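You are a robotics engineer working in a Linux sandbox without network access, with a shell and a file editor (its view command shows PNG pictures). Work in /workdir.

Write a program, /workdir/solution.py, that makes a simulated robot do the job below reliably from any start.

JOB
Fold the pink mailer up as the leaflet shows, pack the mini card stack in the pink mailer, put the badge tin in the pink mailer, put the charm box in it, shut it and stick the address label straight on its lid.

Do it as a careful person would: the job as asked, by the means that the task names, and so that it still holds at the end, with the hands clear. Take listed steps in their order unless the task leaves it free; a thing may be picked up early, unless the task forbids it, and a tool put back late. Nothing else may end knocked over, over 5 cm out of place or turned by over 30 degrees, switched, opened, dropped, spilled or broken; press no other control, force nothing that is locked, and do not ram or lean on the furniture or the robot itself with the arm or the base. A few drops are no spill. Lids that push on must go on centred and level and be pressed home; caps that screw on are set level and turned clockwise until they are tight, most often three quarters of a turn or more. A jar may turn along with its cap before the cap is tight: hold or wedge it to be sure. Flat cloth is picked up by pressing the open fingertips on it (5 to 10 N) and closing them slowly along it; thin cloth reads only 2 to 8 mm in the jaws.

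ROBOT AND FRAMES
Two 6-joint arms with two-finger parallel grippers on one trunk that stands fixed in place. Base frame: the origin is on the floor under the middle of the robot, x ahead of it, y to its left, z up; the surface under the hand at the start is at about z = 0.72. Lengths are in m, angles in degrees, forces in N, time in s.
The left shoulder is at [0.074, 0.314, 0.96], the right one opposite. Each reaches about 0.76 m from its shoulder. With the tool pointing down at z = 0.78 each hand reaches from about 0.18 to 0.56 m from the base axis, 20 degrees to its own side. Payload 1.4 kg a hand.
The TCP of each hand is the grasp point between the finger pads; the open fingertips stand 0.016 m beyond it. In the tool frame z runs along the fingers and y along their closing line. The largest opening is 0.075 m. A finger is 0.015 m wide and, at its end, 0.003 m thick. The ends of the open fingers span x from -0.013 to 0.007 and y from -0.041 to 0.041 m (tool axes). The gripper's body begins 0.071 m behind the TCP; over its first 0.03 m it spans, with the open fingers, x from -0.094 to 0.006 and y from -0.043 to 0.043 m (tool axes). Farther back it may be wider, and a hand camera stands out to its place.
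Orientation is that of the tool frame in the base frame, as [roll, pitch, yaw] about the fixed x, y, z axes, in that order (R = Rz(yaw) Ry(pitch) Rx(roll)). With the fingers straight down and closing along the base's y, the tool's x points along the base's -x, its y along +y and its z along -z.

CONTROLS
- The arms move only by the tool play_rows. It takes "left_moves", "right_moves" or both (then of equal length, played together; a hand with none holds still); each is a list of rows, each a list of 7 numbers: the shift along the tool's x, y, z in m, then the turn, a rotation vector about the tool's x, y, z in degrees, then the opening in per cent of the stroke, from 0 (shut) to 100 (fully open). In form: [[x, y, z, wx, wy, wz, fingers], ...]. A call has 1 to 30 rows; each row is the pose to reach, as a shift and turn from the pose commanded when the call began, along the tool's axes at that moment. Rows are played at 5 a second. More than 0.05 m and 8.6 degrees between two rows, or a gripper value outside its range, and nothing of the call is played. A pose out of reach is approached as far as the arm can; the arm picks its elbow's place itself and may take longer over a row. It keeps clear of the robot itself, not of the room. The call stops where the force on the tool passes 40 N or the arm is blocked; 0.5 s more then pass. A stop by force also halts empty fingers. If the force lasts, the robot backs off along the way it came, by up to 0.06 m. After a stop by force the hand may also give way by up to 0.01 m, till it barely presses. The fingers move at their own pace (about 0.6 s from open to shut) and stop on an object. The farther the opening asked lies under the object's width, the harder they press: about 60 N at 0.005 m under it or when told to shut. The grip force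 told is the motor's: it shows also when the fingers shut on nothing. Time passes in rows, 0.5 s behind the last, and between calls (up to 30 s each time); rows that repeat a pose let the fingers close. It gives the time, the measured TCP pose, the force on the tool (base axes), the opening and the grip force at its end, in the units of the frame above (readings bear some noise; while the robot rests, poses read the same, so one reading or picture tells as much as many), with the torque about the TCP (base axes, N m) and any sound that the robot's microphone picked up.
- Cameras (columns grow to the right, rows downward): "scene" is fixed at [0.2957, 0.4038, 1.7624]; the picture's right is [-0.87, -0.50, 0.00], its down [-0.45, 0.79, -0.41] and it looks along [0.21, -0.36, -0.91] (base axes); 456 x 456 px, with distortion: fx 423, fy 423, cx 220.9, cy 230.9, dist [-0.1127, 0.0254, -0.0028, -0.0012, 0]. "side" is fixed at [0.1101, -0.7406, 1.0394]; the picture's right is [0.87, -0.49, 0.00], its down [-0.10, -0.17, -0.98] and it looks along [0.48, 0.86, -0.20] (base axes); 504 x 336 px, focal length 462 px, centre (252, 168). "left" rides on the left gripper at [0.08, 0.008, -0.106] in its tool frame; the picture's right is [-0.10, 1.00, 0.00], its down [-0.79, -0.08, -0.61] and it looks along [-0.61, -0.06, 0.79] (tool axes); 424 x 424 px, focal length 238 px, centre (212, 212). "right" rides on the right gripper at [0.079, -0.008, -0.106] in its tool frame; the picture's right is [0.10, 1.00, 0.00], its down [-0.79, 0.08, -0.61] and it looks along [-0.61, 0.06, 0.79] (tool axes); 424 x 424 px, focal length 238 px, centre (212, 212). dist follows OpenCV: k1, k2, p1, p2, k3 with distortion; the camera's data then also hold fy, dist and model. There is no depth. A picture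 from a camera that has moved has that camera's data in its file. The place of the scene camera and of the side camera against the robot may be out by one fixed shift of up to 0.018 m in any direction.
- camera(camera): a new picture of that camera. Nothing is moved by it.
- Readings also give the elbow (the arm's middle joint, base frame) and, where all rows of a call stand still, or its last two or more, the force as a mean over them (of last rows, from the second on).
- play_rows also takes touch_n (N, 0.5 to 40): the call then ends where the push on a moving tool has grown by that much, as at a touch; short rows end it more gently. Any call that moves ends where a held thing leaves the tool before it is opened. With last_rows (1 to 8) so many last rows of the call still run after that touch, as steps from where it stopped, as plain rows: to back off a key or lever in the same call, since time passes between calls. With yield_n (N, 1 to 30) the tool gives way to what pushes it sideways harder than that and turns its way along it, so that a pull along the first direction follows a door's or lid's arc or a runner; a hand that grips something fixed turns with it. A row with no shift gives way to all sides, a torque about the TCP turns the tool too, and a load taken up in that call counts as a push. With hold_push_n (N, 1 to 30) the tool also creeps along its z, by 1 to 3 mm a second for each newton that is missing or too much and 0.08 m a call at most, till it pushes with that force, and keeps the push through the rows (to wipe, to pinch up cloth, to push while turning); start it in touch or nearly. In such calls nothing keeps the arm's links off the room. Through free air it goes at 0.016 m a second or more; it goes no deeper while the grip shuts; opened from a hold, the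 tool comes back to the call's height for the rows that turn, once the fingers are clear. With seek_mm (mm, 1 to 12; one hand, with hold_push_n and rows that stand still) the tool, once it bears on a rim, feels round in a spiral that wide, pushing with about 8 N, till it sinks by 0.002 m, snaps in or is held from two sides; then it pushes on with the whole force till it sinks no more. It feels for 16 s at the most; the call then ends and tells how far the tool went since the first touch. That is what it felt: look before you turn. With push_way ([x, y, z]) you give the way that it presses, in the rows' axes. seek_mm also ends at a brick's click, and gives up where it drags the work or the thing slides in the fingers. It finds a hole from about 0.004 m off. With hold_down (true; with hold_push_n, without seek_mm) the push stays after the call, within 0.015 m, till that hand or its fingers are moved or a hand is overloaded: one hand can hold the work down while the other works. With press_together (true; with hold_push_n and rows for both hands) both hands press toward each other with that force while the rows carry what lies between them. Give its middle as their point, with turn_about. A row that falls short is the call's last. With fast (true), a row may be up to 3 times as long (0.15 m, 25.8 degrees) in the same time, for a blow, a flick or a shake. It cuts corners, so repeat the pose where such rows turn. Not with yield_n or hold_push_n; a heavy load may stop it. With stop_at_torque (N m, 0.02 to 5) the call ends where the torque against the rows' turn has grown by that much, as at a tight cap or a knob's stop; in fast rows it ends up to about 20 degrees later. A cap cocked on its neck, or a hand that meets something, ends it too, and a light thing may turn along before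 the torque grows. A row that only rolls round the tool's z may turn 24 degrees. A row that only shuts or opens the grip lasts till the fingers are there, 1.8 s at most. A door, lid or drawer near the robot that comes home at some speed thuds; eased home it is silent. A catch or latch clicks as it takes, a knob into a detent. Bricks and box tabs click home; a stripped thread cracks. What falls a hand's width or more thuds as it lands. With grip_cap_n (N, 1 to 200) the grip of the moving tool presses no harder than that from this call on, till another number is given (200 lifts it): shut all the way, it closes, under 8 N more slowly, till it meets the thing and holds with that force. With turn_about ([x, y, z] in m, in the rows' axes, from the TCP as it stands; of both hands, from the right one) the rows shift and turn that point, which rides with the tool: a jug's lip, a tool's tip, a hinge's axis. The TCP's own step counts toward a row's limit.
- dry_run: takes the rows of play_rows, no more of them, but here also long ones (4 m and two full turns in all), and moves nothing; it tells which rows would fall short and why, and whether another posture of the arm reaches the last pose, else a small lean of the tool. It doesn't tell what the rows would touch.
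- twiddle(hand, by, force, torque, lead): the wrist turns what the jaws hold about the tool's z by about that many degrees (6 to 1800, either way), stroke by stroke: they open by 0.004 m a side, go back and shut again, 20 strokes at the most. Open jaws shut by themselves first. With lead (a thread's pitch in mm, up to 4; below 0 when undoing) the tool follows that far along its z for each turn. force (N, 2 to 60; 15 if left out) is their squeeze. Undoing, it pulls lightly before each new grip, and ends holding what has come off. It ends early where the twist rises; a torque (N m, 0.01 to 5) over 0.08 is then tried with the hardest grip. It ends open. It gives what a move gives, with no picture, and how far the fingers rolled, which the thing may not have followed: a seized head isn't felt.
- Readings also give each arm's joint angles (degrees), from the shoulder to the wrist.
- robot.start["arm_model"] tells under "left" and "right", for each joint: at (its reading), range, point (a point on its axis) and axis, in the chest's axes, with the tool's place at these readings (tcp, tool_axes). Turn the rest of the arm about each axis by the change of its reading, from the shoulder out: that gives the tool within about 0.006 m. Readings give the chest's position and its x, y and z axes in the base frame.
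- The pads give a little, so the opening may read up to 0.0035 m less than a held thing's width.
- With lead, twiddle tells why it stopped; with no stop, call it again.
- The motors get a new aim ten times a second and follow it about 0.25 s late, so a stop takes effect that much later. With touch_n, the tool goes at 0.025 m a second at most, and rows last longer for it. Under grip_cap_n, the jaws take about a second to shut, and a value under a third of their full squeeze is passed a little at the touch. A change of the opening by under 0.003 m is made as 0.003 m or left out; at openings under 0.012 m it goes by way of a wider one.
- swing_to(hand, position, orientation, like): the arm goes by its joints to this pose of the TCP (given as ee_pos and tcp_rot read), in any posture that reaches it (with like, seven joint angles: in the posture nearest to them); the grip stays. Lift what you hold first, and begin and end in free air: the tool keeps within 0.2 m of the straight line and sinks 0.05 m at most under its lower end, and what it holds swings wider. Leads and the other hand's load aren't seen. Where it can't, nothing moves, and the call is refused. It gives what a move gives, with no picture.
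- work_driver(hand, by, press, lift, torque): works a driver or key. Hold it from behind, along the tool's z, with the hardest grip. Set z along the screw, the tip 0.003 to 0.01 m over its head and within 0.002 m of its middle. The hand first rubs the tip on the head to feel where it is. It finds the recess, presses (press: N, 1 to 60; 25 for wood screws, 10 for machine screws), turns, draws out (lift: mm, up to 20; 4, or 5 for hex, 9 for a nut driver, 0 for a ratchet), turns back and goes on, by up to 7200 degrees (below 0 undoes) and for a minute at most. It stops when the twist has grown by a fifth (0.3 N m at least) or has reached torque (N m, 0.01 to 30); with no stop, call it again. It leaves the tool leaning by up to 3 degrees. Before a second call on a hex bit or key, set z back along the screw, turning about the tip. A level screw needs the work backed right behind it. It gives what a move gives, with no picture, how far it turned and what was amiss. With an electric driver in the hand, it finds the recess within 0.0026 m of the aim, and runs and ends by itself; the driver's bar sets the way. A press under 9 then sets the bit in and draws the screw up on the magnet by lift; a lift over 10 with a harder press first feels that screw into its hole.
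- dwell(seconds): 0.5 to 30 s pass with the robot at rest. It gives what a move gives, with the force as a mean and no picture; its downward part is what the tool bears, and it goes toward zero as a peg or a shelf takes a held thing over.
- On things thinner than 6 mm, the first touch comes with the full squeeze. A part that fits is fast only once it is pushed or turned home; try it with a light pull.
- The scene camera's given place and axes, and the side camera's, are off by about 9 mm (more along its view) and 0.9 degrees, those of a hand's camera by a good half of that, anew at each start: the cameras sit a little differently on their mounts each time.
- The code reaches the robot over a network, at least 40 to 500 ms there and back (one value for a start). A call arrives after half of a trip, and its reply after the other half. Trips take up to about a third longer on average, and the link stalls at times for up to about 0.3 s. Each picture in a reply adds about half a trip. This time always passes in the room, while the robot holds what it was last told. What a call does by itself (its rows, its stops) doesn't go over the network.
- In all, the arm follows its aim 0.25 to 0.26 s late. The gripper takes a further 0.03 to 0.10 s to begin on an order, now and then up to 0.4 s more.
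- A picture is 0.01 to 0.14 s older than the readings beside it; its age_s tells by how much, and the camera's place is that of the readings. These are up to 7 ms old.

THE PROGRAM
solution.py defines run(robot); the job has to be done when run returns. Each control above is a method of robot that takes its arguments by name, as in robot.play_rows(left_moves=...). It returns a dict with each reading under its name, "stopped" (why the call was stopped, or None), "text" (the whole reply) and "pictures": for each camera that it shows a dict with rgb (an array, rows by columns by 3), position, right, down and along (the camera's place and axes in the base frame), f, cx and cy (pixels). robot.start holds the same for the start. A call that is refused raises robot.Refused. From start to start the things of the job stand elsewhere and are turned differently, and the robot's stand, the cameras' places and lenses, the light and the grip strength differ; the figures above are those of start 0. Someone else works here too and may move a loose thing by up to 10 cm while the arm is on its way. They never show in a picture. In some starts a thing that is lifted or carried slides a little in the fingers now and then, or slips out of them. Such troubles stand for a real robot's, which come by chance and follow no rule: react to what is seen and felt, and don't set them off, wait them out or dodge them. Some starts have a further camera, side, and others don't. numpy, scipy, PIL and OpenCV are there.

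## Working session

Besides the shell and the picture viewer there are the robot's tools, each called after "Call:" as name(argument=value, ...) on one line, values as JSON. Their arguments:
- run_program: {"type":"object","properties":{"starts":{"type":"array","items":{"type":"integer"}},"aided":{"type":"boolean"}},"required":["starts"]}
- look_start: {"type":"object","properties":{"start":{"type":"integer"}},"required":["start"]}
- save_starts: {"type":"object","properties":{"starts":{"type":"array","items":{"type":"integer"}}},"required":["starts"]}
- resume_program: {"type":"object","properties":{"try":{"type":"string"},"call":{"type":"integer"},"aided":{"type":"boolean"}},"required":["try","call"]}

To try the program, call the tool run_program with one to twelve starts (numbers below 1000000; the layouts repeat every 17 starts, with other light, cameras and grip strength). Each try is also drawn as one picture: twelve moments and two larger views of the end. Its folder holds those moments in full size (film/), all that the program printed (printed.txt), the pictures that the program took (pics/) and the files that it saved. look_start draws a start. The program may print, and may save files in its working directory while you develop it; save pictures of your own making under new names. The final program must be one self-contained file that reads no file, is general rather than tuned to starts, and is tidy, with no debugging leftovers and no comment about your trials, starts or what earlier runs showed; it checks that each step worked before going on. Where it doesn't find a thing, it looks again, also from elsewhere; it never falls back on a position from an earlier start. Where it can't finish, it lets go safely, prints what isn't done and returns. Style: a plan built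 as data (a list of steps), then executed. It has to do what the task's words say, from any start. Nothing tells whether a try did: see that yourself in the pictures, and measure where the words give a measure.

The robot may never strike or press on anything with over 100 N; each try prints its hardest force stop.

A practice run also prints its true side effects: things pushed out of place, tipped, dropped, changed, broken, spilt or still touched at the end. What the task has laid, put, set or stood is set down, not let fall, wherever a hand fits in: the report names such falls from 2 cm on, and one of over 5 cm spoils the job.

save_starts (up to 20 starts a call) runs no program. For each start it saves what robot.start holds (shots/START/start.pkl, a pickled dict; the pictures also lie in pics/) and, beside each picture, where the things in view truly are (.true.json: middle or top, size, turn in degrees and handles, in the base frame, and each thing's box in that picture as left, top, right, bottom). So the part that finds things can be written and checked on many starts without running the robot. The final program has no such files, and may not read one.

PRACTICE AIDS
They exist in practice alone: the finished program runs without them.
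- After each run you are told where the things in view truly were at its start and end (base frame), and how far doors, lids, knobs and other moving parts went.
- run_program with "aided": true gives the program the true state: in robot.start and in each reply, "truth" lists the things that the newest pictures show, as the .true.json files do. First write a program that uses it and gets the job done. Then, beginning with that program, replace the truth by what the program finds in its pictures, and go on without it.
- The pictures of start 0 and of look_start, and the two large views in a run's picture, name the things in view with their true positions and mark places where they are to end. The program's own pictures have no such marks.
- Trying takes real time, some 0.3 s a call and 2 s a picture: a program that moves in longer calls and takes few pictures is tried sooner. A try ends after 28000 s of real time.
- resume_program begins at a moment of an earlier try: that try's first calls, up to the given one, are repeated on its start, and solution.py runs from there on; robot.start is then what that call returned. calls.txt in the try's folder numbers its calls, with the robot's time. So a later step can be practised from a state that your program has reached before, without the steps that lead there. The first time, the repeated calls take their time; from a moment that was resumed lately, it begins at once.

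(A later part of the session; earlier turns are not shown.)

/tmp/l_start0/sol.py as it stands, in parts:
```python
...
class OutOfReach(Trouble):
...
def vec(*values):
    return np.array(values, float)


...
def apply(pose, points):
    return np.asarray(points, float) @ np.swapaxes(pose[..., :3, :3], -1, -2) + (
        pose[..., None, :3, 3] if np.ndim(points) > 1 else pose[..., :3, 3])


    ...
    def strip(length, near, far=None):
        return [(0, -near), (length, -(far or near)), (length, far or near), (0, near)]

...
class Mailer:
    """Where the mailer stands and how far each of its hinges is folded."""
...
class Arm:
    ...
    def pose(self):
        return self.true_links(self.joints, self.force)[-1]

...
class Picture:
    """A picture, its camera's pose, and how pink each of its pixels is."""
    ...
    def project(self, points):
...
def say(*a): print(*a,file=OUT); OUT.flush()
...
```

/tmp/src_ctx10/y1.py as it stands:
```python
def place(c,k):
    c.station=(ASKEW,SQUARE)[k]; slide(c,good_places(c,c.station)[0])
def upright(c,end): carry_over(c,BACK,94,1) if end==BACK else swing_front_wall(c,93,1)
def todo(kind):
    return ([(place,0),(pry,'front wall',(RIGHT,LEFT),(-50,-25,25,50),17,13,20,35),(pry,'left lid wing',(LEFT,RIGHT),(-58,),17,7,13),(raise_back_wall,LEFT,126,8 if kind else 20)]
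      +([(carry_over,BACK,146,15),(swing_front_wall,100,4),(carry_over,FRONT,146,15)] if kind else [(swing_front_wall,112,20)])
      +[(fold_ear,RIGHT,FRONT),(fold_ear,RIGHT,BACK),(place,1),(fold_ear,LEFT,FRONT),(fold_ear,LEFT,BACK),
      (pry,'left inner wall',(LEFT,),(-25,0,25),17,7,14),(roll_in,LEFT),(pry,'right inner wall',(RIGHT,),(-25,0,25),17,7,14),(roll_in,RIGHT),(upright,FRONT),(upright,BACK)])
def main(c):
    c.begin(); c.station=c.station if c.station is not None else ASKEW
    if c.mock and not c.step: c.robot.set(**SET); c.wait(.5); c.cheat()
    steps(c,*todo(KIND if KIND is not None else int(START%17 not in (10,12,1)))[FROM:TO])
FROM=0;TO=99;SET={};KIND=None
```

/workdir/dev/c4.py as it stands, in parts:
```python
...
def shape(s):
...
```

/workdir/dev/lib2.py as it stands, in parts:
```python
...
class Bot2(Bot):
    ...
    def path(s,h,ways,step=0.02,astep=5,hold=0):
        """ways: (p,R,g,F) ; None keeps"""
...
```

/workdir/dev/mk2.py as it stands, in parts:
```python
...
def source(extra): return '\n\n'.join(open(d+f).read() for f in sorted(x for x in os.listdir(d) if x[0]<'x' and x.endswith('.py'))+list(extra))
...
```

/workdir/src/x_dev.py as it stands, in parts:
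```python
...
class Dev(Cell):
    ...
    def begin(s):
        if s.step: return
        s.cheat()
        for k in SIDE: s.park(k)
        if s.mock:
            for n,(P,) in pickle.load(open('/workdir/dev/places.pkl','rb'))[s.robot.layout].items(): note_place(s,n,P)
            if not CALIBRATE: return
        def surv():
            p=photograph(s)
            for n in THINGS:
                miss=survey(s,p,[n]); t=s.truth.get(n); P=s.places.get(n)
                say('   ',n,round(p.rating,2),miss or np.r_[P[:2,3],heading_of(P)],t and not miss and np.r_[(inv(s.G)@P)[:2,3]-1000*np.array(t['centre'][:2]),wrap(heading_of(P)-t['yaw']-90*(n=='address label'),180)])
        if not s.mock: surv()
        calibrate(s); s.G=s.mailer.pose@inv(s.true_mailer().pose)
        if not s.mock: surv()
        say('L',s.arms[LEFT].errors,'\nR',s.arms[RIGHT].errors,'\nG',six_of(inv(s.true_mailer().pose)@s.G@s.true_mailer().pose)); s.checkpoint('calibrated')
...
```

```bash
cd /workdir; cat src/d_see.py
```

```text
# ---------------------------------------------------------------- seeing the mailer

COLOURS = {"pink": (190, 146, 158), "wood": (175, 155, 122), "white": (205, 205, 205), "paper": (160, 156, 150),
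           "slate": (62, 66, 75), "blue": (55, 79, 110), "yellow": (195, 172, 68), "purple": (102, 70, 142),
           "teal": (50, 115, 118), "black": (32, 32, 33), "floor": (75, 58, 38), "red": (150, 85, 85)}


class Picture:
    """A picture, its camera's pose, and how pink each of its pixels is."""

    def __init__(self, data):
        self.rgb = np.asarray(data["rgb"], np.float32)
        self.focal, self.centre = vec(data["f"], data.get("fy", data["f"])), vec(data["cx"], data["cy"]) - 0.5
        self.distortion = np.zeros(5) if data.get("dist") is None else data["dist"]
        self.pose = self.given = camera_pose(data)
        red, green, blue = np.moveaxis(cv2.GaussianBlur(self.rgb, (0, 0), 0.6), -1, 0)
        magenta = np.sqrt(red * blue) - green
        clear = (magenta > 0.12 * green + 3) & (red > blue) & (red > 70)
        self.pink = magenta / (np.median(magenta[clear]) if clear.sum() > 200 else 35)
        self.cast = np.median(self.rgb[clear], axis=0) / COLOURS["pink"] if clear.sum() > 200 else np.ones(3)
        dark = (red < 0.42 * np.percentile(red, 85)) & (self.pink < 0.4)
        self.hidden = cv2.dilate(cv2.morphologyEx(dark.astype(np.uint8), cv2.MORPH_OPEN, np.ones((6, 6))), np.ones((7, 7)))
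        self.covered = np.pad(np.zeros(np.subtract(red.shape, 4), np.uint8), 2, constant_values=1)
        self.hidden |= self.covered

    @property
    def eye(self):
        return self.pose[:3, 3]

    def project(self, points):
        local = (points - self.eye) @ self.pose[:3, :3]
        x, y = np.moveaxis(np.clip(local[..., :2] / np.maximum(local[..., 2:], 1), -1.3, 1.3), -1, 0)
        k1, k2, p1, p2, k3 = self.distortion
        r = x * x + y * y
        radial = 1 + r * (k1 + r * (k2 + r * k3))
        return np.stack([x * radial + 2 * p1 * x * y + p2 * (r + 2 * x * x),
                         y * radial + 2 * p2 * x * y + p1 * (r + 2 * y * y)], -1) * self.focal + self.centre

    def at(self, image, pixels, order=1):
        return map_coordinates(image, np.moveaxis(pixels[..., ::-1], -1, 0), order=order, mode="nearest")

    def hide(self, centres, radii):
        """Mark the pixels that these balls cover."""
        depths = (centres - self.eye) @ self.pose[:3, 2]
        for pixel, radius, depth in zip(self.project(centres), radii, depths):
            if depth > 1.5 * radius + 20:
                cv2.circle(self.covered, tuple(int(round(p)) for p in pixel), int(self.focal[0] * (radius + 2) / depth + 1), 1, -1)
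        self.hidden |= self.covered


def card_model():
    """Points along all panels' outlines with their outward directions, and the planes that bound each panel."""
    owners, points, outward, planes = [], [], [], np.tile(vec(0, 0, 0, -1), (len(PANELS), 10, 1))
    for index, panel in enumerate(PANELS.values()):
        planes[index, :2] = (0, 0, 1, -CARD / 2), (0, 0, -1, -CARD / 2)
        for k, (a, b) in enumerate(zip(panel.outline, np.roll(panel.outline, -1, 0))):
            normal = np.r_[unit(b - a)[::-1] * (1, -1), 0]
            planes[index, 2 + k] = np.r_[normal, -normal[:2] @ a]
            count = int(np.linalg.norm(b - a) / 5)
            for share in (np.arange(count) + 0.5) / max(count, 1):
                owners.append(index), points.append(np.r_[a + (b - a) * share, 0]), outward.append(normal)
    return np.array(owners), np.array(points), np.array(outward), planes


OWNERS, OUTLINE, OUTWARD, PLANES = card_model()


def carried_by(hinge):
    """The panels that turn with a hinge."""
    names = [hinge]
    for name, panel in PANELS.items():
        names += [name] * (panel.parent in names)
    return names


CARRIED = {hinge: np.isin(list(PANELS), carried_by(hinge)) for hinge in PANELS}
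Edges = namedtuple("Edges", "owners points outward pixels normals slopes")


def first_hits(frames, eye, points):
    """For the lines of sight through points: the panel met first (-1 for none), and whether on one of its faces."""
    planes = (PLANES @ inv(frames)).reshape(-1, 4).astype(np.float32)
    rates = ((points - eye).astype(np.float32) @ planes[:, :3].T).reshape(-1, *PLANES.shape[:2])
    rates[np.abs(rates) < 1e-6] = 1e-6
    crossings = -(planes @ np.r_[eye, 1].astype(np.float32)).reshape(PLANES.shape[:2]) / rates
    entries, exits = np.where(rates < 0, crossings, 0), np.where(rates > 0, crossings, np.inf).min(-1)
    depths = entries.max(-1)
    depths[depths >= exits] = np.inf
    panels, rays = depths.argmin(1), np.arange(len(points))
    met = np.isfinite(depths[rays, panels])
    return np.where(met, panels, -1), met & (entries[rays, panels].argmax(-1) < 2)


def visible_edges(picture, mailer, among=slice(None)):
    """The points at which a pink face should border on something else in a picture."""
    frames = np.array(list(mailer.frames().values()))
    owners, own = OWNERS[among], frames[OWNERS[among]]
    points = own[:, :3, 3] + np.einsum("nij,nj->ni", own[:, :3, :3], OUTLINE[among])
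    outward = np.einsum("nij,nj->ni", own[:, :3, :3], OUTWARD[among])
    points += own[:, :3, 2] * CARD / 2 * np.sign(((picture.eye - points) * own[:, :3, 2]).sum(1))[:, None]
    pixels = picture.project(points)
    rates = np.stack([picture.project(points + step) - pixels for step in np.eye(3)], -1)
    along = np.einsum("nij,nj->ni", rates, np.cross(own[:, :3, 2], outward))
    normals = unit(along[:, ::-1] * (1, -1) + 1e-9)
    slopes = np.einsum("ni,nij->nj", normals, rates)
    scale = (slopes * outward).sum(1, keepdims=True)
    edges = Edges(owners, points, outward, pixels, normals * np.sign(scale), slopes * np.sign(scale))
    keep = np.flatnonzero((picture.at(picture.hidden, pixels, 0) == 0) & (np.abs(scale[:, 0]) > 0.15) & (np.linalg.norm(along, axis=1) > 0.15))
    step = outward[keep] / np.abs(scale[keep])
    keep = keep[(seen := ~first_hits(frames, picture.eye, points[keep] + 2.4 * step)[1])]
    inside, face = first_hits(frames, picture.eye, points[keep] - 2 * step[seen])
    return Edges(*[field[keep[face & (inside == owners[keep])]] for field in edges])


def edge_offsets(picture, edges, reach):
    """How far outward of each expected edge the pink ends in the picture, and how clearly."""
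    steps = np.arange(-reach - 2, reach + 2.1, 0.5)
    pixels = edges.pixels[:, None] + steps[:, None] * edges.normals[:, None]
    pink = picture.at(picture.pink, pixels)
    capped = np.clip(pink, 0, 0.8) / 0.8
    clearness = (capped[:, :-8] + capped[:, 1:-7] + capped[:, 2:-6]) / 3 - np.minimum(capped[:, 6:-2], capped[:, 8:])
    fall = pink[:, 2:-6] - pink[:, 6:-2]
    rating = np.clip(clearness, 0, 1) * np.clip(fall, 0, 1.5) * np.exp(-(steps[4:-4] / reach) ** 2) * (picture.at(picture.hidden, pixels[:, 4:-4], 0) == 0)
    rows, best = np.arange(len(pink)), np.clip(rating.argmax(1), 1, len(steps) - 10)
    before, peak, after = (fall[rows, best + k] for k in (-1, 0, 1))
    offsets = steps[4 + best] + np.clip(0.25 * (after - before) / np.maximum(2 * peak - before - after, 1e-3), -0.75, 0.75)
    return offsets, np.clip(clearness[rows, best], 0, 1) * (rating[rows, best] > 0.03)


def agreement(picture, mailer, among=slice(None), reach=2.5):
    """For each edge point that should be in view, how well the picture bears it out (0 to 1)."""
    offsets, clearness = edge_offsets(picture, visible_edges(picture, mailer, among), reach)
    return np.clip(clearness / 0.6, 0, 1) / (1 + (offsets / (0.7 * reach)) ** 4)


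def scan(picture, pose, ranges, steps, radius, template):
    """The pose, within ranges of x, y and heading, at which a template's points meet the highest values.

    For each step's size the template gives images, points in the thing's frame, and their weights.
    """
    scale = picture.focal[0] / np.linalg.norm(picture.eye - pose[:3, 3])
    for step in steps:
        sizes = vec(step, step, np.degrees(step / radius))
        x, y, heading = grid(*[np.arange(-n, n + 1) * size for n, size in zip(np.ceil(ranges / sizes), sizes)])
        poses, ratings = pose @ shift(x, y) @ turn(2, heading), 0
        for image, points, weights in template(step):
            blurred = cv2.GaussianBlur(image, (0, 0), max(0.5 * step * scale, 0.6))
            ratings += np.concatenate([picture.at(blurred, picture.project(apply(part, points)), int(step * scale < 1.5)) @ weights
                                       for part in np.array_split(poses, len(poses) // 2000 + 1)])
        pose, ranges = poses[ratings.argmax()], 1.4 * sizes * (np.asarray(ranges) > 0)
    return pose


def search(picture, mailer, distance, angle):
    """The mailer moved over the table, by up to this distance and angle, to where its outline suits the picture best."""
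    pink = np.where(picture.hidden, 0.5, np.clip(picture.pink * 2 - 0.5, 0, 1)).astype(np.float32)
    frames = np.array(list(mailer.frames().values()))
    points = frames[OWNERS, :3, 3] + np.einsum("nij,nj->ni", frames[OWNERS, :3, :3], OUTLINE)
    outward = np.einsum("nij,nj->ni", frames[OWNERS, :3, :3], OUTWARD)
    rim = np.flatnonzero(first_hits(frames, picture.eye, points + 10 * outward)[0] < 0)
    rim = rim[::len(rim) // 120 + 1]
    pairs = apply(inv(mailer.pose), np.concatenate([points[rim] - 9 * outward[rim], points[rim] + 9 * outward[rim]]))
    return mailer.folded({}, scan(picture, mailer.pose, (distance, distance, angle), (14, 6, 2.5), 170,
                                  lambda step: [(pink, pairs, np.repeat([1, -1], len(rim)))]))


def fit(picture, mailer, spread, hinges, reaches=(10, 7, 5, 4, 3, 3), start=None):
    """The mailer adjusted to a picture's edges, and the information that these hold on its pose and the named hinges.

    `spread` tells how unsure its pose is (shifts and turns in its own frame), `hinges` how unsure each angle.
    """
    weights, state = np.r_[spread, list(hinges.values())] ** -2.0, start or mailer
    for reach in reaches:
        edges, frames = visible_edges(picture, state), state.frames()
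        offsets, clearness = edge_offsets(picture, edges, reach)
        turning = [np.radians(np.cross(edges.points - frame[:3, 3], edges.slopes) @ frame[:3, :3])
                   for frame in [state.pose] + [frames[name] for name in hinges]]
        rates = np.column_stack([edges.slopes @ state.pose[:3, :3], turning[0]]
                                + [-rate[:, 1] * CARRIED[name][edges.owners] for name, rate in zip(hinges, turning[1:])])
        known = np.r_[six_of(inv(mailer.pose) @ state.pose), [state.angles[name] - mailer.angles[name] for name in hinges]]
        change = np.zeros(len(weights))
        for tolerance in np.linspace(reach, max(reach / 4, 0.8), 5):
            trust = 0.4 * clearness ** 2 / (1 + ((offsets - rates @ change) / tolerance) ** 2) ** 2
            information = rates.T @ (trust[:, None] * rates)
            change = np.linalg.solve(information + np.diag(weights), rates.T @ (trust * offsets) - weights * known)
        state = state.folded({name: state.angles[name] + step for name, step in zip(hinges, change[6:])}, state.pose @ pose_of(change[:6]))
    return state, information


# ---------------------------------------------------------------- calibrating

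ARM_SPREAD = np.repeat(vec(2, 2, 10, 1, 6, 0.6), 3)
SCENE_SPREAD = np.repeat(vec(14, 1.0), 3)
HAND_JITTER = np.repeat(vec(0.7, 0.2), 3)
SEEN_FINGERTIPS = vec((4.7, -39.2, 14.8), (4.7, 39.2, 14.8))
LINE_OF_SIGHT = unit(vec(-0.3, 0, 1))
Sighting = namedtuple("Sighting", "side picture joints mailer weight")


def photograph(cell, side=None):
    """A picture of one hand's camera or of the scene camera, with the camera's calibrated pose and the arms marked."""
    name = SIDE.get(side, "scene")
    for _ in range(4 if side else 0):
        before = cell.arms[side].reading
        cell.wait(0.5)
        if np.abs(cell.arms[side].reading - before).max() < 1:
            break
    picture = Picture(cell.call("camera", camera=name)["pictures"][name])
    picture.cast = cell.casts.setdefault(name, picture.cast)
    picture.pose = cell.arms[side].pose @ cell.arms[side].true_lens() if side else picture.given @ pose_of(cell.scene_error)
    if side:
        burden = cell.arms[side].burden
        picture.hide(apply(cell.arms[side].pose, burden[None, :3]), burden[3:])
    for other in set(SIDE) - {side}:
        arm = cell.arms[other]
        links = arm.true_links(arm.joints)
        picture.hide(*arm.balls(links, arm.width))
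        for a, b in zip(links[1:3], links[2:4]):
            picture.hide(np.linspace(a[:3, 3], b[:3, 3], 10), np.full(10, 35))
    return picture


def viewing(cell, side, point, distances, attitudes, cost=0.0):
    """The best of the poses in which a hand's camera sees a point from one of these distances, clear of the fingers."""
    lens = cell.arms[side].lens[:3, 3]
    poses = np.concatenate([placed(attitudes, point, lens + distance * LINE_OF_SIGHT) for distance in distances])
    cost = (cost + np.zeros((len(distances), len(attitudes))) + np.arange(len(distances))[:, None]).ravel()
    return cell.choose(side, [Stage(poses, OPEN, cell.mailer, (), cost), Stage(shift(z=-35) @ poses, OPEN, cell.mailer)])[0].poses


def fingertip_pixels(pictures, arm):
    """Where the open fingers end in a hand's pictures; they are what stays dark in all of them."""
    light = np.percentile([picture.rgb.max(2) for picture in pictures], 75, axis=0).astype(np.float32)
    found = []
    for u, v in pictures[0].project(apply(pictures[0].pose @ inv(arm.lens), SEEN_FINGERTIPS)).astype(int) - 45:
        window = cv2.resize(light[v:v + 100, u:u + 90], None, fx=4, fy=4)
        labels = cv2.connectedComponents((window < (np.percentile(window, 2) + np.median(window[:200])) / 2).astype(np.uint8))[1]
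        rows, columns = np.nonzero(labels == np.bincount(labels[-1], minlength=2)[1:].argmax() + 1)
        if not len(rows) or rows.min() == 0:
            raise Trouble(f"the {arm.name} hand's fingertips are not seen")
        found.append((u + (columns[rows < rows.min() + 5].mean() + 0.5) / 4 - 0.5, v + rows.min() / 4 - 0.5))
    return np.array(found)


def sight(cell, side):
    """How the flat mailer lies before a camera, and how much that finding counts; None if it is not made out."""
    picture = photograph(cell, side)
    mailer, information = fit(picture, cell.mailer, (40, 40, 20, 4, 4, 8), {}, (16, 12, 9, 6, 4, 3, 2, 2), search(picture, cell.mailer, 42, 9))
    borne_out = agreement(picture, mailer)
    if borne_out.sum() < 35 or borne_out.mean() < 0.7:
        return None
    doubt = inv(information + 1e-4 * np.eye(6))
    if side:
        tool = inv(mailer.pose) @ cell.arms[side].pose
        lever = np.transpose([six_of(tool @ pose_of(step) @ inv(tool)) for step in np.diag(HAND_JITTER)])
        doubt += lever @ lever.T
    return Sighting(side, picture, side and cell.arms[side].joints, inv(picture.pose) @ mailer.pose, inv(np.linalg.cholesky(doubt)))


def explain(cell, sightings, fingertips):
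    """Adjust the arms, the cameras and the mailer's place to all sightings; tells how badly each is then met."""
    def misfits(values):
        cell.arms[LEFT].errors, cell.arms[RIGHT].errors, cell.scene_error, place = np.split(values, (18, 36, 42))
        cell.mailer = Mailer(flat_pose(*place))
        cameras = {None: iter([s.picture.given @ pose_of(cell.scene_error) for s in sightings if not s.side])}
        for side in {s.side for s in sightings} - {None}:
            arm = cell.arms[side]
            cameras[side] = iter(arm.true_links(np.array([s.joints for s in sightings if s.side == side]))[-1] @ arm.true_lens())
        parts = [s.weight @ six_of(inv(next(cameras[s.side]) @ s.mailer) @ cell.mailer.pose) for s in sightings]
        for side, (picture, pixels) in fingertips.items():
            seen = picture.project(apply(picture.pose @ inv(cell.arms[side].true_lens()), SEEN_FINGERTIPS))
            parts.append((seen - pixels).ravel() / 0.5)
        return np.concatenate(parts + [values[:42] / np.r_[ARM_SPREAD, ARM_SPREAD, SCENE_SPREAD]])

    start = np.r_[cell.arms[LEFT].errors, cell.arms[RIGHT].errors, cell.scene_error, cell.mailer.pose[:2, 3], heading_of(cell.mailer.pose)]
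    best = least_squares(misfits, start, loss="soft_l1", f_scale=2.5, x_scale="jac", max_nfev=8).x
    return np.linalg.norm(misfits(best)[:6 * len(sightings)].reshape(-1, 6), axis=1)


def varied_views(cell, side, count):
    """Poses for looking at the flat mailer whose joint angles differ as much as they can."""
    attitudes = ATTITUDES[-ATTITUDES[:, 2, 2] > cos(50)]
    lens = cell.arms[side].lens[:3, 3]
    poses = np.concatenate([placed(attitudes, apply(cell.mailer.pose, vec(x, side * y, 0)), lens + 250 * LINE_OF_SIGHT)
                            for x, y in ((-40, 0), (0, 90), (60, 0), (110, 40))])
    joints, cost = cell.rate(side, Stage(poses, OPEN, cell.mailer))
    good = np.flatnonzero(cost + cell.rate(side, Stage(shift(z=-45) @ poses, OPEN, cell.mailer))[1] < 1)
    if len(good) < count:
        raise Trouble(f"the {SIDE[side]} hand cannot get a view of the mailer")
    chosen = [good[np.linalg.norm(joints[good] - np.median(joints[good], axis=0), axis=1).argmin()]]
    while len(chosen) < count:
        chosen.append(good[np.linalg.norm((joints[good, None] - joints[chosen]) * (1, 1, 1, 1, 1, 0.6), axis=2).min(1).argmax()])
    return poses[chosen[:1] + sorted(chosen[1:], key=lambda i: joints[i, 5])]


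def calibrate(cell):
    """Find the flat mailer and, by looking at it from many sides, the errors of the arms and of the cameras."""
    for side in SIDE:
        cell.park(side)
    cell.mailer = search(photograph(cell), Mailer(flat_pose(360, -90, 0)), 240, 54)
    sightings, fingertips = [sight(cell, None)], {}
    if sightings[0] is None:
        raise Trouble("the flat mailer is not seen")
    for side in SIDE:
        for pose in varied_views(cell, side, 7):
            cell.travel(side, pose, OPEN)
            sightings += filter(None, [sight(cell, side)])
            misfits = explain(cell, sightings, fingertips)
        pictures = [s.picture for s in sightings if s.side == side]
        if len(pictures) < 5:
            raise Trouble(f"the {SIDE[side]} camera has too few good views of the mailer")
        fingertips[side] = pictures[0], fingertip_pixels(pictures, cell.arms[side])
        cell.park(side)
    misfits = explain(cell, sightings + list(filter(None, [sight(cell, None)])), fingertips)
    say("   misfits", misfits)
    if np.sort(misfits)[-2] > 6 or misfits[[0, -1]].max() > 6:
        raise Trouble("the pictures of the mailer do not agree")


# ---------------------------------------------------------------- following the mailer

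def swept(picture, mailer, paths):
    """Of several ways in which the mailer may be folded, the one that the picture bears out best."""
    return mailer.folded(max(paths, key=lambda angles: (agreement(picture, mailer.folded(angles), reach=3) - 0.4).sum()))


def span(hinge, low, high):
    """Angles of a hinge between two bounds, in steps that suit the length of what it carries."""
    step = 2 if hinge in ("back wall", "lid") or "outer" in hinge else 3.5
    return [{hinge: angle} for angle in np.arange(low, high + 1, step)]


def follow_mailer(picture, mailer, choices, moved, height):
    """The mailer as a picture shows it, how well it does, and how unsure the pose and the angles then are."""
    hinges = {name: 0.7 + angle / 25 for name, angle in list(mailer.angles.items())[1:] if angle > 2}
    hinges.update({name: 12 for paths in choices for name in paths[0]})
    spread = np.r_[moved, moved, height, height / 3, height / 3, moved / 2]
    state = search(picture, mailer, moved, moved / 3) if moved > 10 else mailer
    state = fit(picture, state, spread, hinges, (10, 7, 5))[0]
    for paths in choices:
        state = swept(picture, state, paths + [{}])
    guess = mailer.folded({name: state.angles[name] for paths in choices for name in paths[0]})
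    state, information = fit(picture, guess, spread, hinges, (5, 4, 3, 3), state)
    doubts = np.sqrt(np.diag(inv(information + np.diag(np.r_[spread, list(hinges.values())] ** -2.0))))
    return state, agreement(picture, state), dict(zip(hinges, doubts[6:]), pose=np.linalg.norm(doubts[[0, 1, 5]]))


def look(cell, side=None, choices=(), moved=14.0):
    """Bring the model of the mailer up to date with a new picture, and give that picture.

    `choices` are lists of ways in which parts of it may be folded. If it is not where it was, it is looked for.
    """
    picture = photograph(cell, side)
    for far in (moved, 130):
        guess = cell.mailer if far == moved else search(photograph(cell), cell.mailer, far, 36)
        state, borne_out, doubts = follow_mailer(picture, guess, choices, max(moved, 14 * (far != moved)), 3.0 if side else 0.7)
        cell.looked(picture, state, borne_out, doubts)
        if borne_out.sum() > 25 and borne_out.mean() > 0.6:
            cell.mailer = state
            return picture
    raise Trouble("the mailer is not made out")
```

```bash
cd /workdir; cat src/e_things.py src/h_label.py; grep -n "^def \|^class \|^[A-Z_, ]* = \|    def " src/a_geom.py | cut -c1-170; sed -n '/^class Mailer/,$p' src/a_geom.py
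```

```text
# ---------------------------------------------------------------- seeing the other things

Face = namedtuple("Face", "colours points outward sides", defaults=((1, -1),))
Thing = namedtuple("Thing", "faces size centre ranges")


def rim(corners, height, closed=True):
    """Points along an outline that runs anticlockwise, and their outward directions."""
    corners = np.array(corners, float)
    lines = list(zip(corners, np.roll(corners, -1, 0)))[:len(corners) - 1 + closed]
    gap = sum(np.linalg.norm(b - a) for a, b in lines) / 36
    spots = [(*(a + (b - a) * (k + 0.5) / n), height, *(unit(b - a)[::-1] * (1, -1)), 0)
             for a, b in lines for n in [max(round(np.linalg.norm(b - a) / gap), 1)] for k in range(n)]
    return np.split(np.array(spots), 2, axis=1)


def oblong(length, width, x=0.0):
    return [(x + a * length / 2, b * width / 2) for a, b in ((-1, -1), (1, -1), (1, 1), (-1, 1))]


def disc(diameter):
    return [(cos(angle) * diameter / 2, sin(angle) * diameter / 2) for angle in range(0, 360, 15)]


MAT_TOP, FEEDER_TOP, ITEM_HEIGHT = 6.0, 75.0, 16.0
LABEL_LENGTH, LABEL_WIDTH = 78.0, 54.0
ANYWHERE = (330, 650, 90)
THINGS = {
    "mat": Thing([Face(("blue",), *rim(oblong(280, 180), MAT_TOP))], (280, 180, MAT_TOP), 0, ANYWHERE),
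    "address label": Thing([Face(("white", "paper"), *rim(oblong(LABEL_LENGTH, LABEL_WIDTH), FEEDER_TOP)),
                            Face(("slate",), *rim([(-8, -59), (104, -59), (104, 59), (-8, 59)], FEEDER_TOP, False), (1, 0))],
                           (144, 118, FEEDER_TOP), 32, ANYWHERE),
    "leaflet": Thing([Face(("paper", "white", "red"), *rim([(50, 210), (0, 210), (0, -210), (50, -210)], 4, False), (1, 0)),
                      Face(("wood",), *rim([(0, 210), (0, -210)], 4, False), (-1, 1))], (160, 420, 300), 80, (220, 400, 25)),
    "table's edge": Thing([Face(("wood", "pink", "blue"), *rim([(0, 300), (0, -300)], 0, False))], (0, 0, 0), 0, (330, 0, 15)),
    "mini card stack": Thing([Face(("white", "paper", "teal"), *rim(oblong(85, 54), MAT_TOP + 11))],
                             (85, 54, MAT_TOP + ITEM_HEIGHT), 0, (220, 220, 90)),
    "badge tin": Thing([Face(("yellow",), *rim(disc(42), MAT_TOP + ITEM_HEIGHT))], (52, 52, MAT_TOP + ITEM_HEIGHT), 0, (220, 220, 0)),
    "charm box": Thing([Face(("purple",), *rim(oblong(62, 42), MAT_TOP + 9))], (62, 42, MAT_TOP + ITEM_HEIGHT), 0, (220, 220, 90))}
ITEMS = ("mini card stack", "badge tin", "charm box")


def likeness(picture, colours):
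    """How surely each pixel has one of these colours rather than another one that there is to see."""
    apart = np.log(cv2.GaussianBlur(picture.rgb, (0, 0), 0.5) / picture.cast + 8)[..., None, :] - np.log(np.add(list(COLOURS.values()), 8))
    light = apart.mean(-1)
    squares = ((apart - light[..., None]) ** 2).sum(-1) / 0.12 ** 2 + (light / 0.35) ** 2
    odds = np.exp(squares.min(-1, keepdims=True) - squares)
    return np.where(picture.covered, 0.3, odds @ np.isin(list(COLOURS), colours) / odds.sum(-1)).astype(np.float32)


def locate(picture, thing, near, ranges):
    """Where a picture shows a thing, within ranges of x, y and heading from a pose; None if it is not made out there."""
    images = [likeness(picture, face.colours) for face in thing.faces]
    radius = max(np.linalg.norm(thing.faces[0].points[:, :2], axis=1))
    pixel = np.linalg.norm(picture.eye - near[:3, 3]) / picture.focal[0]
    steps = np.geomspace(min(radius / 4, 16), pixel / 5, 5)

    def template(step):
        depth = np.clip(step, 1.6 * pixel, None) + 1.5
        return [(image, np.concatenate([face.points - depth * face.outward, face.points + depth * face.outward]),
                 np.repeat(face.sides, len(face.points)) / len(face.points)) for image, face in zip(images, thing.faces)]

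    pose = scan(picture, near, ranges, steps, radius, template)
    picture.rating = min(picture.at(image, picture.project(apply(pose, points))) @ weights for image, points, weights in template(pixel))
    return pose if picture.rating > 0.4 else None


def note_place(cell, name, pose):
    thing = THINGS[name]
    if name in ITEMS and "mat" in cell.blocks:
        on_mat = cell.blocks["mat"].distance(vec(*pose[:2, 3], TABLE + 1)) < 0
        pose = flat_pose(*pose[:2, 3], heading_of(pose), TABLE - MAT_TOP * (not on_mat))
    cell.places[name] = pose
    if thing.size[2]:
        cell.blocks[name] = Block(pose @ shift(thing.centre, 0, thing.size[2] / 2), thing.size)


def survey(cell, picture, names):
    """Find things in a picture of the whole table; tells which of them it does not show."""
    missing = []
    for name in names:
        near = cell.places.get("mat") if name in ITEMS else None
        ranges = THINGS[name].ranges if near is not None or name not in ITEMS else (*ANYWHERE[:2], THINGS[name].ranges[2])
        pose = locate(picture, THINGS[name], flat_pose({"leaflet": 740, "table's edge": 150}.get(name, 450), 0, 0) if near is None else near, ranges)
        if pose is None:
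            missing.append(name)
        else:
            note_place(cell, name, pose)
    return missing
# ---------------------------------------------------------------- labelling

LABEL = "address label"
LABEL_GRIP = shift(14 - LABEL_LENGTH / 2)
BARE_LABEL = Thing([Face(("white", "paper"), *rim(oblong(LABEL_LENGTH, LABEL_WIDTH), 0))], (0, 0, 0), 0, None)


def examine(cell, side, name, distance=200):
    """Bring a hand's camera over a thing and find its place there."""
    for _ in range(3):
        expected, centre = cell.places[name], apply(cell.places[name], vec(0, 0, THINGS[name].size[2]))
        attitudes = ATTITUDES[(ATTITUDES[:, 2, :3] @ LINE_OF_SIGHT) < -cos(40)]
        view = viewing(cell, side, centre, (distance, distance + 40), attitudes, 30 * (1 + attitudes[:, 2, :3] @ LINE_OF_SIGHT))
        cell.travel(side, view, OPEN)
        spot(cell, side, name)
        if remoteness(expected, cell.places[name]) < 45 and np.allclose(cell.arms[side].target, view, atol=3):
            return
    raise Trouble(f"the {name} does not stay where it was seen")


def label_place(mailer):
    """Where the leaflet shows the label on the lid."""
    return mailer.frames()["lid"] @ shift(HALF_DEPTH, -19, -CARD / 2) @ turn(1, 180)


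def labelling(cell):
    """Stages that take the label by the end that stands out from the feeder and draw it off, and stages that lay it on the lid."""
    yaw, pitch, fin = grid(range(-40, 41, 10), range(25, 56, 5), (90, -90))
    grips = LABEL_GRIP @ turn(2, yaw) @ attitude(fin, 0, 90 - pitch) @ shift(*-FINGERTIP)
    cost, label = (yaw / 8) ** 2 + ((pitch - 30) / 8) ** 2, cell.places[LABEL] @ shift(z=FEEDER_TOP)
    lid = label_place(cell.mailer)
    return ([Stage(label @ motion @ grips @ shift(z=-back), opening, cell.mailer, touches, cost)
             for motion, back, opening, touches in ((shift(z=5), 45, 36, ()), (shift(), 0, 36, (LABEL,)), (shift(), 0, 0, (LABEL,)),
                                                    (shift(-10, 0, 12), 0, 0, (LABEL,)), (shift(-15, 0, 70), 0, 0, ()))],
            [Stage(lid @ motion @ grips, opening, cell.mailer, ("lid",))
             for motion, opening in ((shift(-3, 0, 75), 0), (shift(-3, 0, 4), 0), (shift(-3, 0, 7), 8), (shift(-20, 0, 7), 8), (shift(-24, 0, 45), 8))])


def dabbing(mailer, spots, force):
    """A stage in which the shut fingers press on the label at one of some spots, given in its frame."""
    attitudes = flat_pose(0, 0, heading_of(mailer.pose), 0) @ ATTITUDES[-ATTITUDES[:, 2, 2] > cos(50)]
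    down = np.concatenate([skimming(attitudes, apply(label_place(mailer), vec(*spot, 0))) for spot in spots])
    return Stage(down, 0, mailer, ("lid",), 8 * (1 + down[:, 2, 2]), wrench(-force * UP), ALONE)


def plan_labelling(cell, side):
    work = carrying(cell, side, *labelling(cell))
    pin = holding(cell, -side, dabbing(cell.mailer, [(24, 0)], 4), work.stages[1])
    return work._replace(effort=work.effort + cell.effort, pin=pin)


def lay_label(cell):
    side = arranged(cell, lambda side: plan_labelling(cell, side), (RIGHT, LEFT)).side
    arm = cell.arms[side]
    cell.park(-side)
    examine(cell, side, LABEL)
    work = plan_labelling(cell, side)
    take, lay = work.stages
    cell.travel(side, take[0].poses, take[0].opening)
    cell.follow(side, take[1:2], pace=6)
    cell.move(side, Way(None, 0), rest=3, grip_cap_n=10)
    cell.follow(side, take[3:4], pace=3)
    cell.follow(side, take[4:], pace=8)
    cell.trace("peeled", side, "scene")
    gripped = inv(take[2].poses) @ cell.places[LABEL] @ shift(z=FEEDER_TOP) @ LABEL_GRIP
    pitch = np.degrees(np.arcsin(abs(gripped[2, 2])))
    nominal = gripped @ turn(1, pitch + 4) @ inv(LABEL_GRIP)
    arm.burden = np.r_[nominal[:3, 3], 44]
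    cell.travel(side, lay[0].poses, pace=8)
    arm.burden = EMPTY
    cell.travel(-side, standoff(cell.mailer, work.pin), 0)
    picture = look(cell, -side)
    *lay, pin = following(cell, lay + [work.pin], work.mailer)
    if not cell.mock:
        held = locate(picture, BARE_LABEL, arm.pose @ nominal, (25, 25, 30))
        say("   label in hand", picture.rating, held is not None and six_of(inv(arm.pose @ nominal) @ held))
        if held is None:
            raise Trouble("the label is not in the fingers")
        lay = [stage._replace(poses=stage.poses @ nominal @ inv(held) @ arm.pose) for stage in lay]
    cell.move(side, Way(shift(z=50) @ lay[1].poses), pace=8)
    cell.follow(side, lay[1:2], pace=4)
    cell.trace("laid", side, SIDE[-side])
    rows = cell.track(-side, [Way(shift(z=8) @ pin.poses)], 12)
    cell.play({-side: rows + cell.track(-side, [Way(pin.poses), Way(None, None, pin.force)], 4, rows)})
    cell.trace("pinned", -side, SIDE[-side])
    cell.follow(side, lay[2:3], rest=2, grip_cap_n=200)
    cell.follow(side, lay[3:], pace=5)
    cell.trace("let go", side, SIDE[-side])
    lift_off(cell, -side)


def dabbing_all(mailer):
    dabs = [dabbing(mailer, [spot], 4) for spot in ((0, 0), (-28, 0), (-28, 18), (28, 18), (28, -18), (-28, -18))]
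    return [dabs[0]._replace(poses=shift(z=50) @ dabs[0].poses, force=FREE)] + [
        dab._replace(poses=shift(z=height) @ dab.poses, force=share * dab.force) for dab in dabs for height, share in ((14, 0), (4, 0), (0, 1), (14, 0))]


def press_label(cell):
    planned = arranged(cell, lambda side: plan_work(cell, side, dabbing_all(cell.mailer), 24), (LEFT, RIGHT))
    side, work = planned.side, begin(cell, planned)
    cell.follow(side, work, pace=6)
    lift_off(cell, side)
    for hand in SIDE:
        cell.park(hand)
    picture = look(cell)
    if not cell.mock:
        pose = locate(picture, BARE_LABEL, label_place(cell.mailer), (30, 30, 30))
        say("   label on lid", picture.rating, pose is not None and six_of(inv(label_place(cell.mailer)) @ pose))
15:TABLE = 720.0
16:CARD = 3.0
17:LEFT, RIGHT = 1, -1
18:FRONT, BACK = -1, 1
19:SIDE = {LEFT: "left", RIGHT: "right"}
20:END = {FRONT: "front", BACK: "back"}
23:class Trouble(Exception):
27:class OutOfReach(Trouble):
33:def vec(*values):
37:def sin(angle):
41:def cos(angle):
45:def atan(y, x):
49:def wrap(angle, period=360):
53:def unit(v):
57:def turn(axis, angle):
67:def shift(x=0.0, y=0.0, z=0.0):
73:def pose_of(six):
80:def six_of(pose):
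84:def apply(pose, points):
89:def about(point, rotation):
93:def flat_pose(x, y, heading, z=TABLE):
97:def camera_pose(picture):
103:def heading_of(pose):
107:def attitude(fin, toward=0.0, lean=0.0):
112:def grid(*ranges):
123:HALF_DEPTH, WALL_HEIGHT, LID_DEPTH = 51.5, 63.3, 99.8
124:EAR_HINGE, OUTER_HINGE, WING_HINGE = 84.9, 88.25, 77.3
125:CHAIN_END = 218.6
128:def mailer_panels():
130:    def strip(length, near, far=None):
133:    def mirrored(outline, sign):
157:PANELS = mailer_panels()
160:def beside(panel, points):
167:class Mailer:
170:    def __init__(self, pose, angles=None):
174:    def folded(self, angles, pose=None):
177:    def frames(self):
184:    def point(self, panel, out, along, above=0.0):
188:    def distance(self, points, without=()):
197:class Block:
200:    def __init__(self, pose, size):
203:    def distance(self, points):
class Mailer:
    """Where the mailer stands and how far each of its hinges is folded."""

    def __init__(self, pose, angles=None):
        self.pose = pose
        self.angles = {**dict.fromkeys(PANELS, 0.0), **(angles or {})}

    def folded(self, angles, pose=None):
        return Mailer(self.pose if pose is None else pose, {**self.angles, **angles})

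    def frames(self):
        frames = {None: self.pose}
        for name, panel in PANELS.items():
            frames[name] = frames[panel.parent] @ panel.hinge @ turn(1, -self.angles[name])
        del frames[None]
        return frames

    def point(self, panel, out, along, above=0.0):
        """A point given on a panel; `above` counts from the card's middle toward its inner face."""
        return apply(self.frames()[panel], vec(out, along, above))

    def distance(self, points, without=()):
        nearest = np.full(points.shape[:-1], np.inf)
        for name, frame in self.frames().items():
            if name not in without:
                local = (points - frame[:3, 3]) @ frame[:3, :3]
                nearest = np.minimum(nearest, np.hypot(np.maximum(beside(name, local), 0), local[..., 2]))
        return nearest - CARD / 2


class Block:
    """An upright box that the arms have to keep clear of."""

    def __init__(self, pose, size):
        self.pose, self.size = pose, np.asarray(size, float)

    def distance(self, points):
        beyond = np.moveaxis(np.abs((points - self.pose[:3, 3]) @ self.pose[:3, :3]) - self.size / 2, -1, 0).copy()
        return np.linalg.norm(np.maximum(beyond, 0), axis=0) + np.minimum(beyond.max(0), 0)
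```

```bash
cd /workdir; cat dev/mk2.py dev/full.sh dev/tr.sh; for s in runs/047_start*; do echo "$s: $(grep -c 'look #' $s/out.txt) looks, $(grep -c 'LOOK FAILED' $s/out.txt) failed, rescue: $(grep RESCUE $s/out.txt | sed -E 's/ *RESCUE //; s/np.float64//g; s/[ ()'"'"']//g' | tr '\n' ' ' | cut -c1-330)"; done
```

```text
import sys,os
d=os.path.dirname(os.path.abspath(__file__))+'/../src/'
def source(extra): return '\n\n'.join(open(d+f).read() for f in sorted(x for x in os.listdir(d) if x[0]<'x' and x.endswith('.py'))+list(extra))
if __name__=='__main__': open(d+'../solution.py','w').write(source(sys.argv[1:]))
#!/bin/bash
# full.sh "G-dict" layouts... : whole flow on the mock, 2 at a time; logs in /tmp/full_N.txt
cd /workdir; G=$1; shift
printf "%s\n" "$@" | xargs -P2 -I{} sh -c "timeout 500 python3 dev/loc2.py {} x_dev.py y1.py film=0 \"G=$G\" mu_table=.45 mu_finger=.7 > /tmp/full_{}.txt 2>&1"
for l in "$@"; do echo -n "$l: "; awk '/^>>/{s=$0; sub(/>> /,"",s)} /slide [0-9]/{n++} /TROUBLE/{t=$0; sub(/ *TROUBLE /,"",t); gsub(/the /,"",t); printf "[%s: %s] ", s, substr(t,1,40)} /SOUND/{printf "<%s> ", s} /Error/{print} / done /{t1=$2} /^near/{h=$0; sub(/.*hits/,"",h)} END{print "END",s,t1,"slides",n,h}' /tmp/full_$l.txt | tr -d "'"; done
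#!/bin/bash
# tr.sh RUN: steps with troubles
cd /workdir; for d in runs/$1_*; do echo -n "${d##*start}: "; awk '/^>>/{s=$0; sub(/>> /,"",s)} /TROUBLE/{t=$0; sub(/ *TROUBLE /,"",t); gsub(/the /,"",t); printf "[%s: %s] ", s, substr(t,1,46)} /SOUND/{printf "<%s %s> ", s, $4} /Error/{print}' $d/out.txt; echo; done
runs/047_start0: 72 looks, 2 failed, rescue: {rfe:99,83.4} {rbe:88,78.8} {liw:33,44.0} {lwt:14,1.3,liw:36,44.0} {lwt:15,28.9,liw:15,72.6} {liw:24,78.3} {liw:78,89.0} {liw:89,78.9,riw:30,42.5} {rwt:50,31.6,riw:52,71.1} {fw:78,89.7} 
runs/047_start1: 60 looks, 0 failed, rescue: {llw:20,11.4} {lfe:72,83.3} {lwt:17,0.7,liw:25,37.5} {liw:35,73.3} {tf:44,54.9} 
runs/047_start10: 105 looks, 0 failed, rescue: {fw:60,-0.0} {lwt:20,0.8,liw:23,38.0} {liw:20,93.0} {liw:20,93.0} 
runs/047_start11: 90 looks, 3 failed, rescue: {llw:24,15.6} {rfe:69,85.2} {lfe:46,79.2} {lwt:14,1.5,liw:30,40.2} {liw:51,72.8} {lwt:50,27.9} {fw:72,82.4} {lfe:80,98.5,lbe:82,97.0,lwt:39,2.8,liw:41,75.4} {riw:32,43.5} {rwt:13,1.0} {rwt:51,30.6,riw:52,72.1} {rbe:80,96.7,rwt:53,41.1,riw:54,65.8} {llw:120,25.1} {fw:80,90.4} [8.1-3.1-0.20.5-0.41.1] {tf:71,55.0} 
runs/047_start12: 124 looks, 3 failed, rescue: {llw:23,10.6} {fw:97,54.6} {rfe:40,83.5} {lfe:40,11.1} {llw:11,45.8} {fw:62,51.3,bw:65,51.2,lfe:11,34.5,low:45,25.3,lwt:24,1.5,liw:24,44.4} [-4.911.60.30.30.3-1.4] [8.9-1.33.20.50.0.9] {tf:76,53.9} 
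runs/047_start13: 92 looks, 4 failed, rescue: {llw:22,9.9} [-8.1-1.10.40.10.71.9] {fw:87,76.6,rfe:75,84.6} {rbe:54,80.8} {lwt:18,1.0,liw:30,44.8} {liw:44,72.9} {lwt:44,31.0} {rfe:84,72.2} {fw:69,79.7} {rfe:72,84.6} {lfe:83,93.3,low:34,44.3,lwt:58,9.0} {rwt:13,0.6,riw:26,35.6} {rwt:44,31.2,riw:44,72.3} {llw:131,103.3} {rlw:131,103.1} [-3.3-8.1-0.5-0.4-0.20.7] 
runs/047_start14: 84 looks, 2 failed, rescue: {fw:74,84.2} {rfe:95,81.5} {lfe:40,79.2} {lbe:96,83.2} {lwt:14,0.8,liw:30,39.5} {liw:35,72.7} {liw:30,75.3} {low:52,41.6} {riw:27,42.4} {rwt:19,0.9} {rwt:50,32.2,riw:51,73.3} {rfe:82,89.9,rwt:54,10.7,riw:55,73.0} {rbe:78,93.0} {fw:81,89.7} {tf:87,56.3} 
runs/047_start15: 244 looks, 3 failed, rescue: [-3.-11.2.90.6-0.3-1.2] {rfe:72,86.6} {lfe:121,-1.2} {bw:68,80.6,lbe:117,-0.9,llw:9,32.6} {low:45,0.4} {liw:30,41.9} {low:19,0.0,liw:55,66.8} {low:19,0.0,lwt:55,31.2,liw:55,66.8} [25.964.4-0.4-0.50.-4.3] [0.1-11.11.60.60.1-3.6] {tf:38,54.6} 
runs/047_start3: 80 looks, 2 failed, rescue: [38.7-16.62.-0.40.5-1.2] {fw:68,83.1} {lwt:18,1.0,liw:27,41.4} {liw:51,72.5} {lwt:52,27.0} {fw:75,83.3} {lfe:79,91.9,lwt:40,3.2,liw:40,71.6} {riw:26,40.1} {rwt:17,0.8} {rwt:51,31.1,riw:51,71.7} [-2.618.4-0.1-0.30.8-0.7] {fw:81,89.9} 
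runs/047_start4: 76 looks, 3 failed, rescue: {llw:23,10.6} {fw:85,76.8} {llw:11,57.9} {lwt:10,1.0} {liw:15,72.5} {lwt:15,30.9} {fw:75,84.2} {liw:15,73.1} {liw:73,95.4} {liw:95,73.8,riw:22,35.4} {lwt:16,25.8,liw:83,73.8} {liw:74,94.1,rwt:20,3.3} {rwt:49,31.5,riw:50,75.0} {lwt:15,26.2} {liw:74,86.3} {tf:72,53.4} 
runs/047_start6: 87 looks, 2 failed, rescue: {fw:74,83.8} {fw:85,76.6,rfe:77,85.7} {lwt:16,1.0,liw:31,44.2} {lwt:43,30.8,liw:43,73.0} {fw:73,84.0} {lfe:80,94.1,lwt:39,3.4,liw:39,72.7} {rwt:15,1.1,riw:31,43.8} {rwt:53,32.3,riw:53,72.1} {rwt:44,3.4,riw:44,76.8} {rbe:80,100.0} {rbe:80,100.0} {llw:114,103.2} 
runs/047_start8: 83 looks, 2 failed, rescue: {fw:0,9.3} {llw:20,10.0} {fw:84,75.6,rfe:76,84.2} {rbe:40,80.0} {lwt:16,1.6,liw:30,42.0} {liw:46,72.8} {lwt:45,30.1} {liw:73,98.4} {liw:98,72.4,rwt:12,1.0,riw:31,41.5} {llw:92,103.2} {tf:44,57.0} 
```

```bash
cd /workdir; cat > dev/lk.py <<'E'
import sys,os,glob,pickle,re
sys.path.insert(0,'/workdir/dev')
import mk2
exec(mk2.source([]).replace('say(','(lambda *a:0)('))
short=lambda n:''.join(w[0] for w in n.split())
def load(f):
    d=pickle.load(open(f,'rb'))
    P=d['pose']
    p=Picture(dict(rgb=d['rgb'],f=d['focal'][0],fy=d['focal'][1],cx=d['centre'][0]+.5,cy=d['centre'][1]+.5,dist=d['distortion'],position=P[:3,3]/1000,right=P[:3,0],down=P[:3,1],along=P[:3,2]))
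    p.hidden=np.unpackbits(d['hidden'])[:p.hidden.size].reshape(p.hidden.shape)
    p.scene=d['rgb'].shape[0]==456
    return p,Mailer(*d['guess']),Mailer(*d['found']),Mailer(*d['true'])
def steps_of(run):
    "look file -> step name"
    out={};s='calibrate'
    for l in open(run+'/out.txt'):
        if l.startswith('>>'): s=l[3:].strip()
        m=re.match(r'\s+look #(\d+)',l)
        if m: out[f'{run}/look_{int(m[1]):04d}.pkl']=s
    return out
E
python3 - <<'E'
import sys; sys.path.insert(0,'/workdir/dev')
from lk import *
ims=[]
for run in ('runs/047_start6','runs/047_start13'):
    for f,s in steps_of(run).items():
        p,g,fo,t=load(f)
        if p.scene: print(f[-22:],s,end='; ')
E
ls runs/047_start6/pics | sed 's/.*_//' | sort | uniq -c; grep -n "scene\|held\|^>>" runs/047_start6/out.txt | grep -i "held\|>>" | cut -c1-40 | head -40
```

```text
7_start6/look_0203.pkl carry_over 1 146; 7_start6/look_0238.pkl carry_over -1 146; 7_start6/look_0458.pkl roll_in 1; 7_start6/look_0507.pkl roll_in 1; 7_start6/look_0611.pkl roll_in -1; 7_start6/look_0659.pkl roll_in -1; 7_start6/look_0761.pkl fold_wing 1; 7_start6/look_0787.pkl fold_wing -1; 7_start6/look_0808.pkl crease_tuck; _start13/look_0216.pkl carry_over 1 146; _start13/look_0250.pkl carry_over -1 146; _start13/look_0459.pkl roll_in 1; _start13/look_0511.pkl roll_in 1; _start13/look_0631.pkl roll_in -1; _start13/look_0763.pkl fold_wing 1; _start13/look_0788.pkl fold_wing -1; _start13/look_0810.pkl crease_tuck; _start13/look_0811.pkl crease_tuck;      76 left.json
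     76 left.png
     64 right.json
     64 right.png
    106 scene.json
    106 scene.png
      1 side.json
      1 side.png
20:>> place 0
47:>> pry front wall
68:>> pry left lid wing
80:>> pry left lid wing
94:>> raise_back_wall 1 126
109:>> carry_over 1 146
120:>> carry_over 1 146
129:#199 t418 held tip[22.9 66.4 30. ] e
133:>> swing_front_wall 100 4
142:>> carry_over -1 146
148:#234 t506 held tip[-20.4 -40.1  32.3
153:>> fold_ear -1 -1
159:#252 t547 held tip[-30.5 -63.3  16.4
164:>> fold_ear -1 1
196:#277 t619 held tip[ 35.  -60.1  25.5
200:>> place 1
209:>> fold_ear 1 -1
215:#304 t684 held tip[-30.8  63.9  17.6
219:>> fold_ear 1 1
225:#323 t726 held tip[37.6 63.  21.8] e
229:>> pry left inner wall
244:>> pry left inner wall
260:>> hoist 1
273:>> roll_in 1
298:>> roll_in 1
326:>> pry right inner wall
343:>> hoist -1
357:>> roll_in -1
383:>> roll_in -1
411:>> upright -1
414:>> upright 1
417:>> pack mini card stack
437:>> pack badge tin
447:>> pack charm box
457:>> fold_wing 1
539:#756 t1492 held tip[ 72.2  44.5 113.
544:>> fold_wing -1
636:#782 t1588 held tip[ 74.6 -43.2 115.
640:>> crease_tuck
651:>> guard 0
```

```bash
cd /workdir; python3 - <<'E'
import sys; sys.path.insert(0,'/workdir/dev')
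from lk import *
ims=[]
def crop(f,r=150):
    p,g,fo,t=load(f); c=p.project(apply(t.pose,vec(10,0,30)))
    h=int(r*p.focal[0]/np.linalg.norm(p.eye-t.pose[:3,3])) if p.scene else 212
    im=cv2.getRectSubPix(p.rgb,(2*h,2*h),tuple(map(float,c)) if p.scene else (211.5,211.5))
    return cv2.resize(im,(400,400),interpolation=cv2.INTER_CUBIC).clip(0,255).astype('uint8')[...,::-1]
S=steps_of('runs/047_start6')
fs=[f'runs/047_start6/look_{n:04d}.pkl' for n in (238,458,787,808)]+[f for f,s in S.items() if 'fold_ear' in s][-8:]
cv2.imwrite('v/a.png',np.vstack([np.hstack([crop(f) for f in fs[i:i+4]]) for i in (0,4,8)]))
print(fs)
E
```

```text
['runs/047_start6/look_0238.pkl', 'runs/047_start6/look_0458.pkl', 'runs/047_start6/look_0787.pkl', 'runs/047_start6/look_0808.pkl', 'runs/047_start6/look_0272.pkl', 'runs/047_start6/look_0282.pkl', 'runs/047_start6/look_0295.pkl', 'runs/047_start6/look_0299.pkl', 'runs/047_start6/look_0309.pkl', 'runs/047_start6/look_0314.pkl', 'runs/047_start6/look_0318.pkl', 'runs/047_start6/look_0329.pkl']
```

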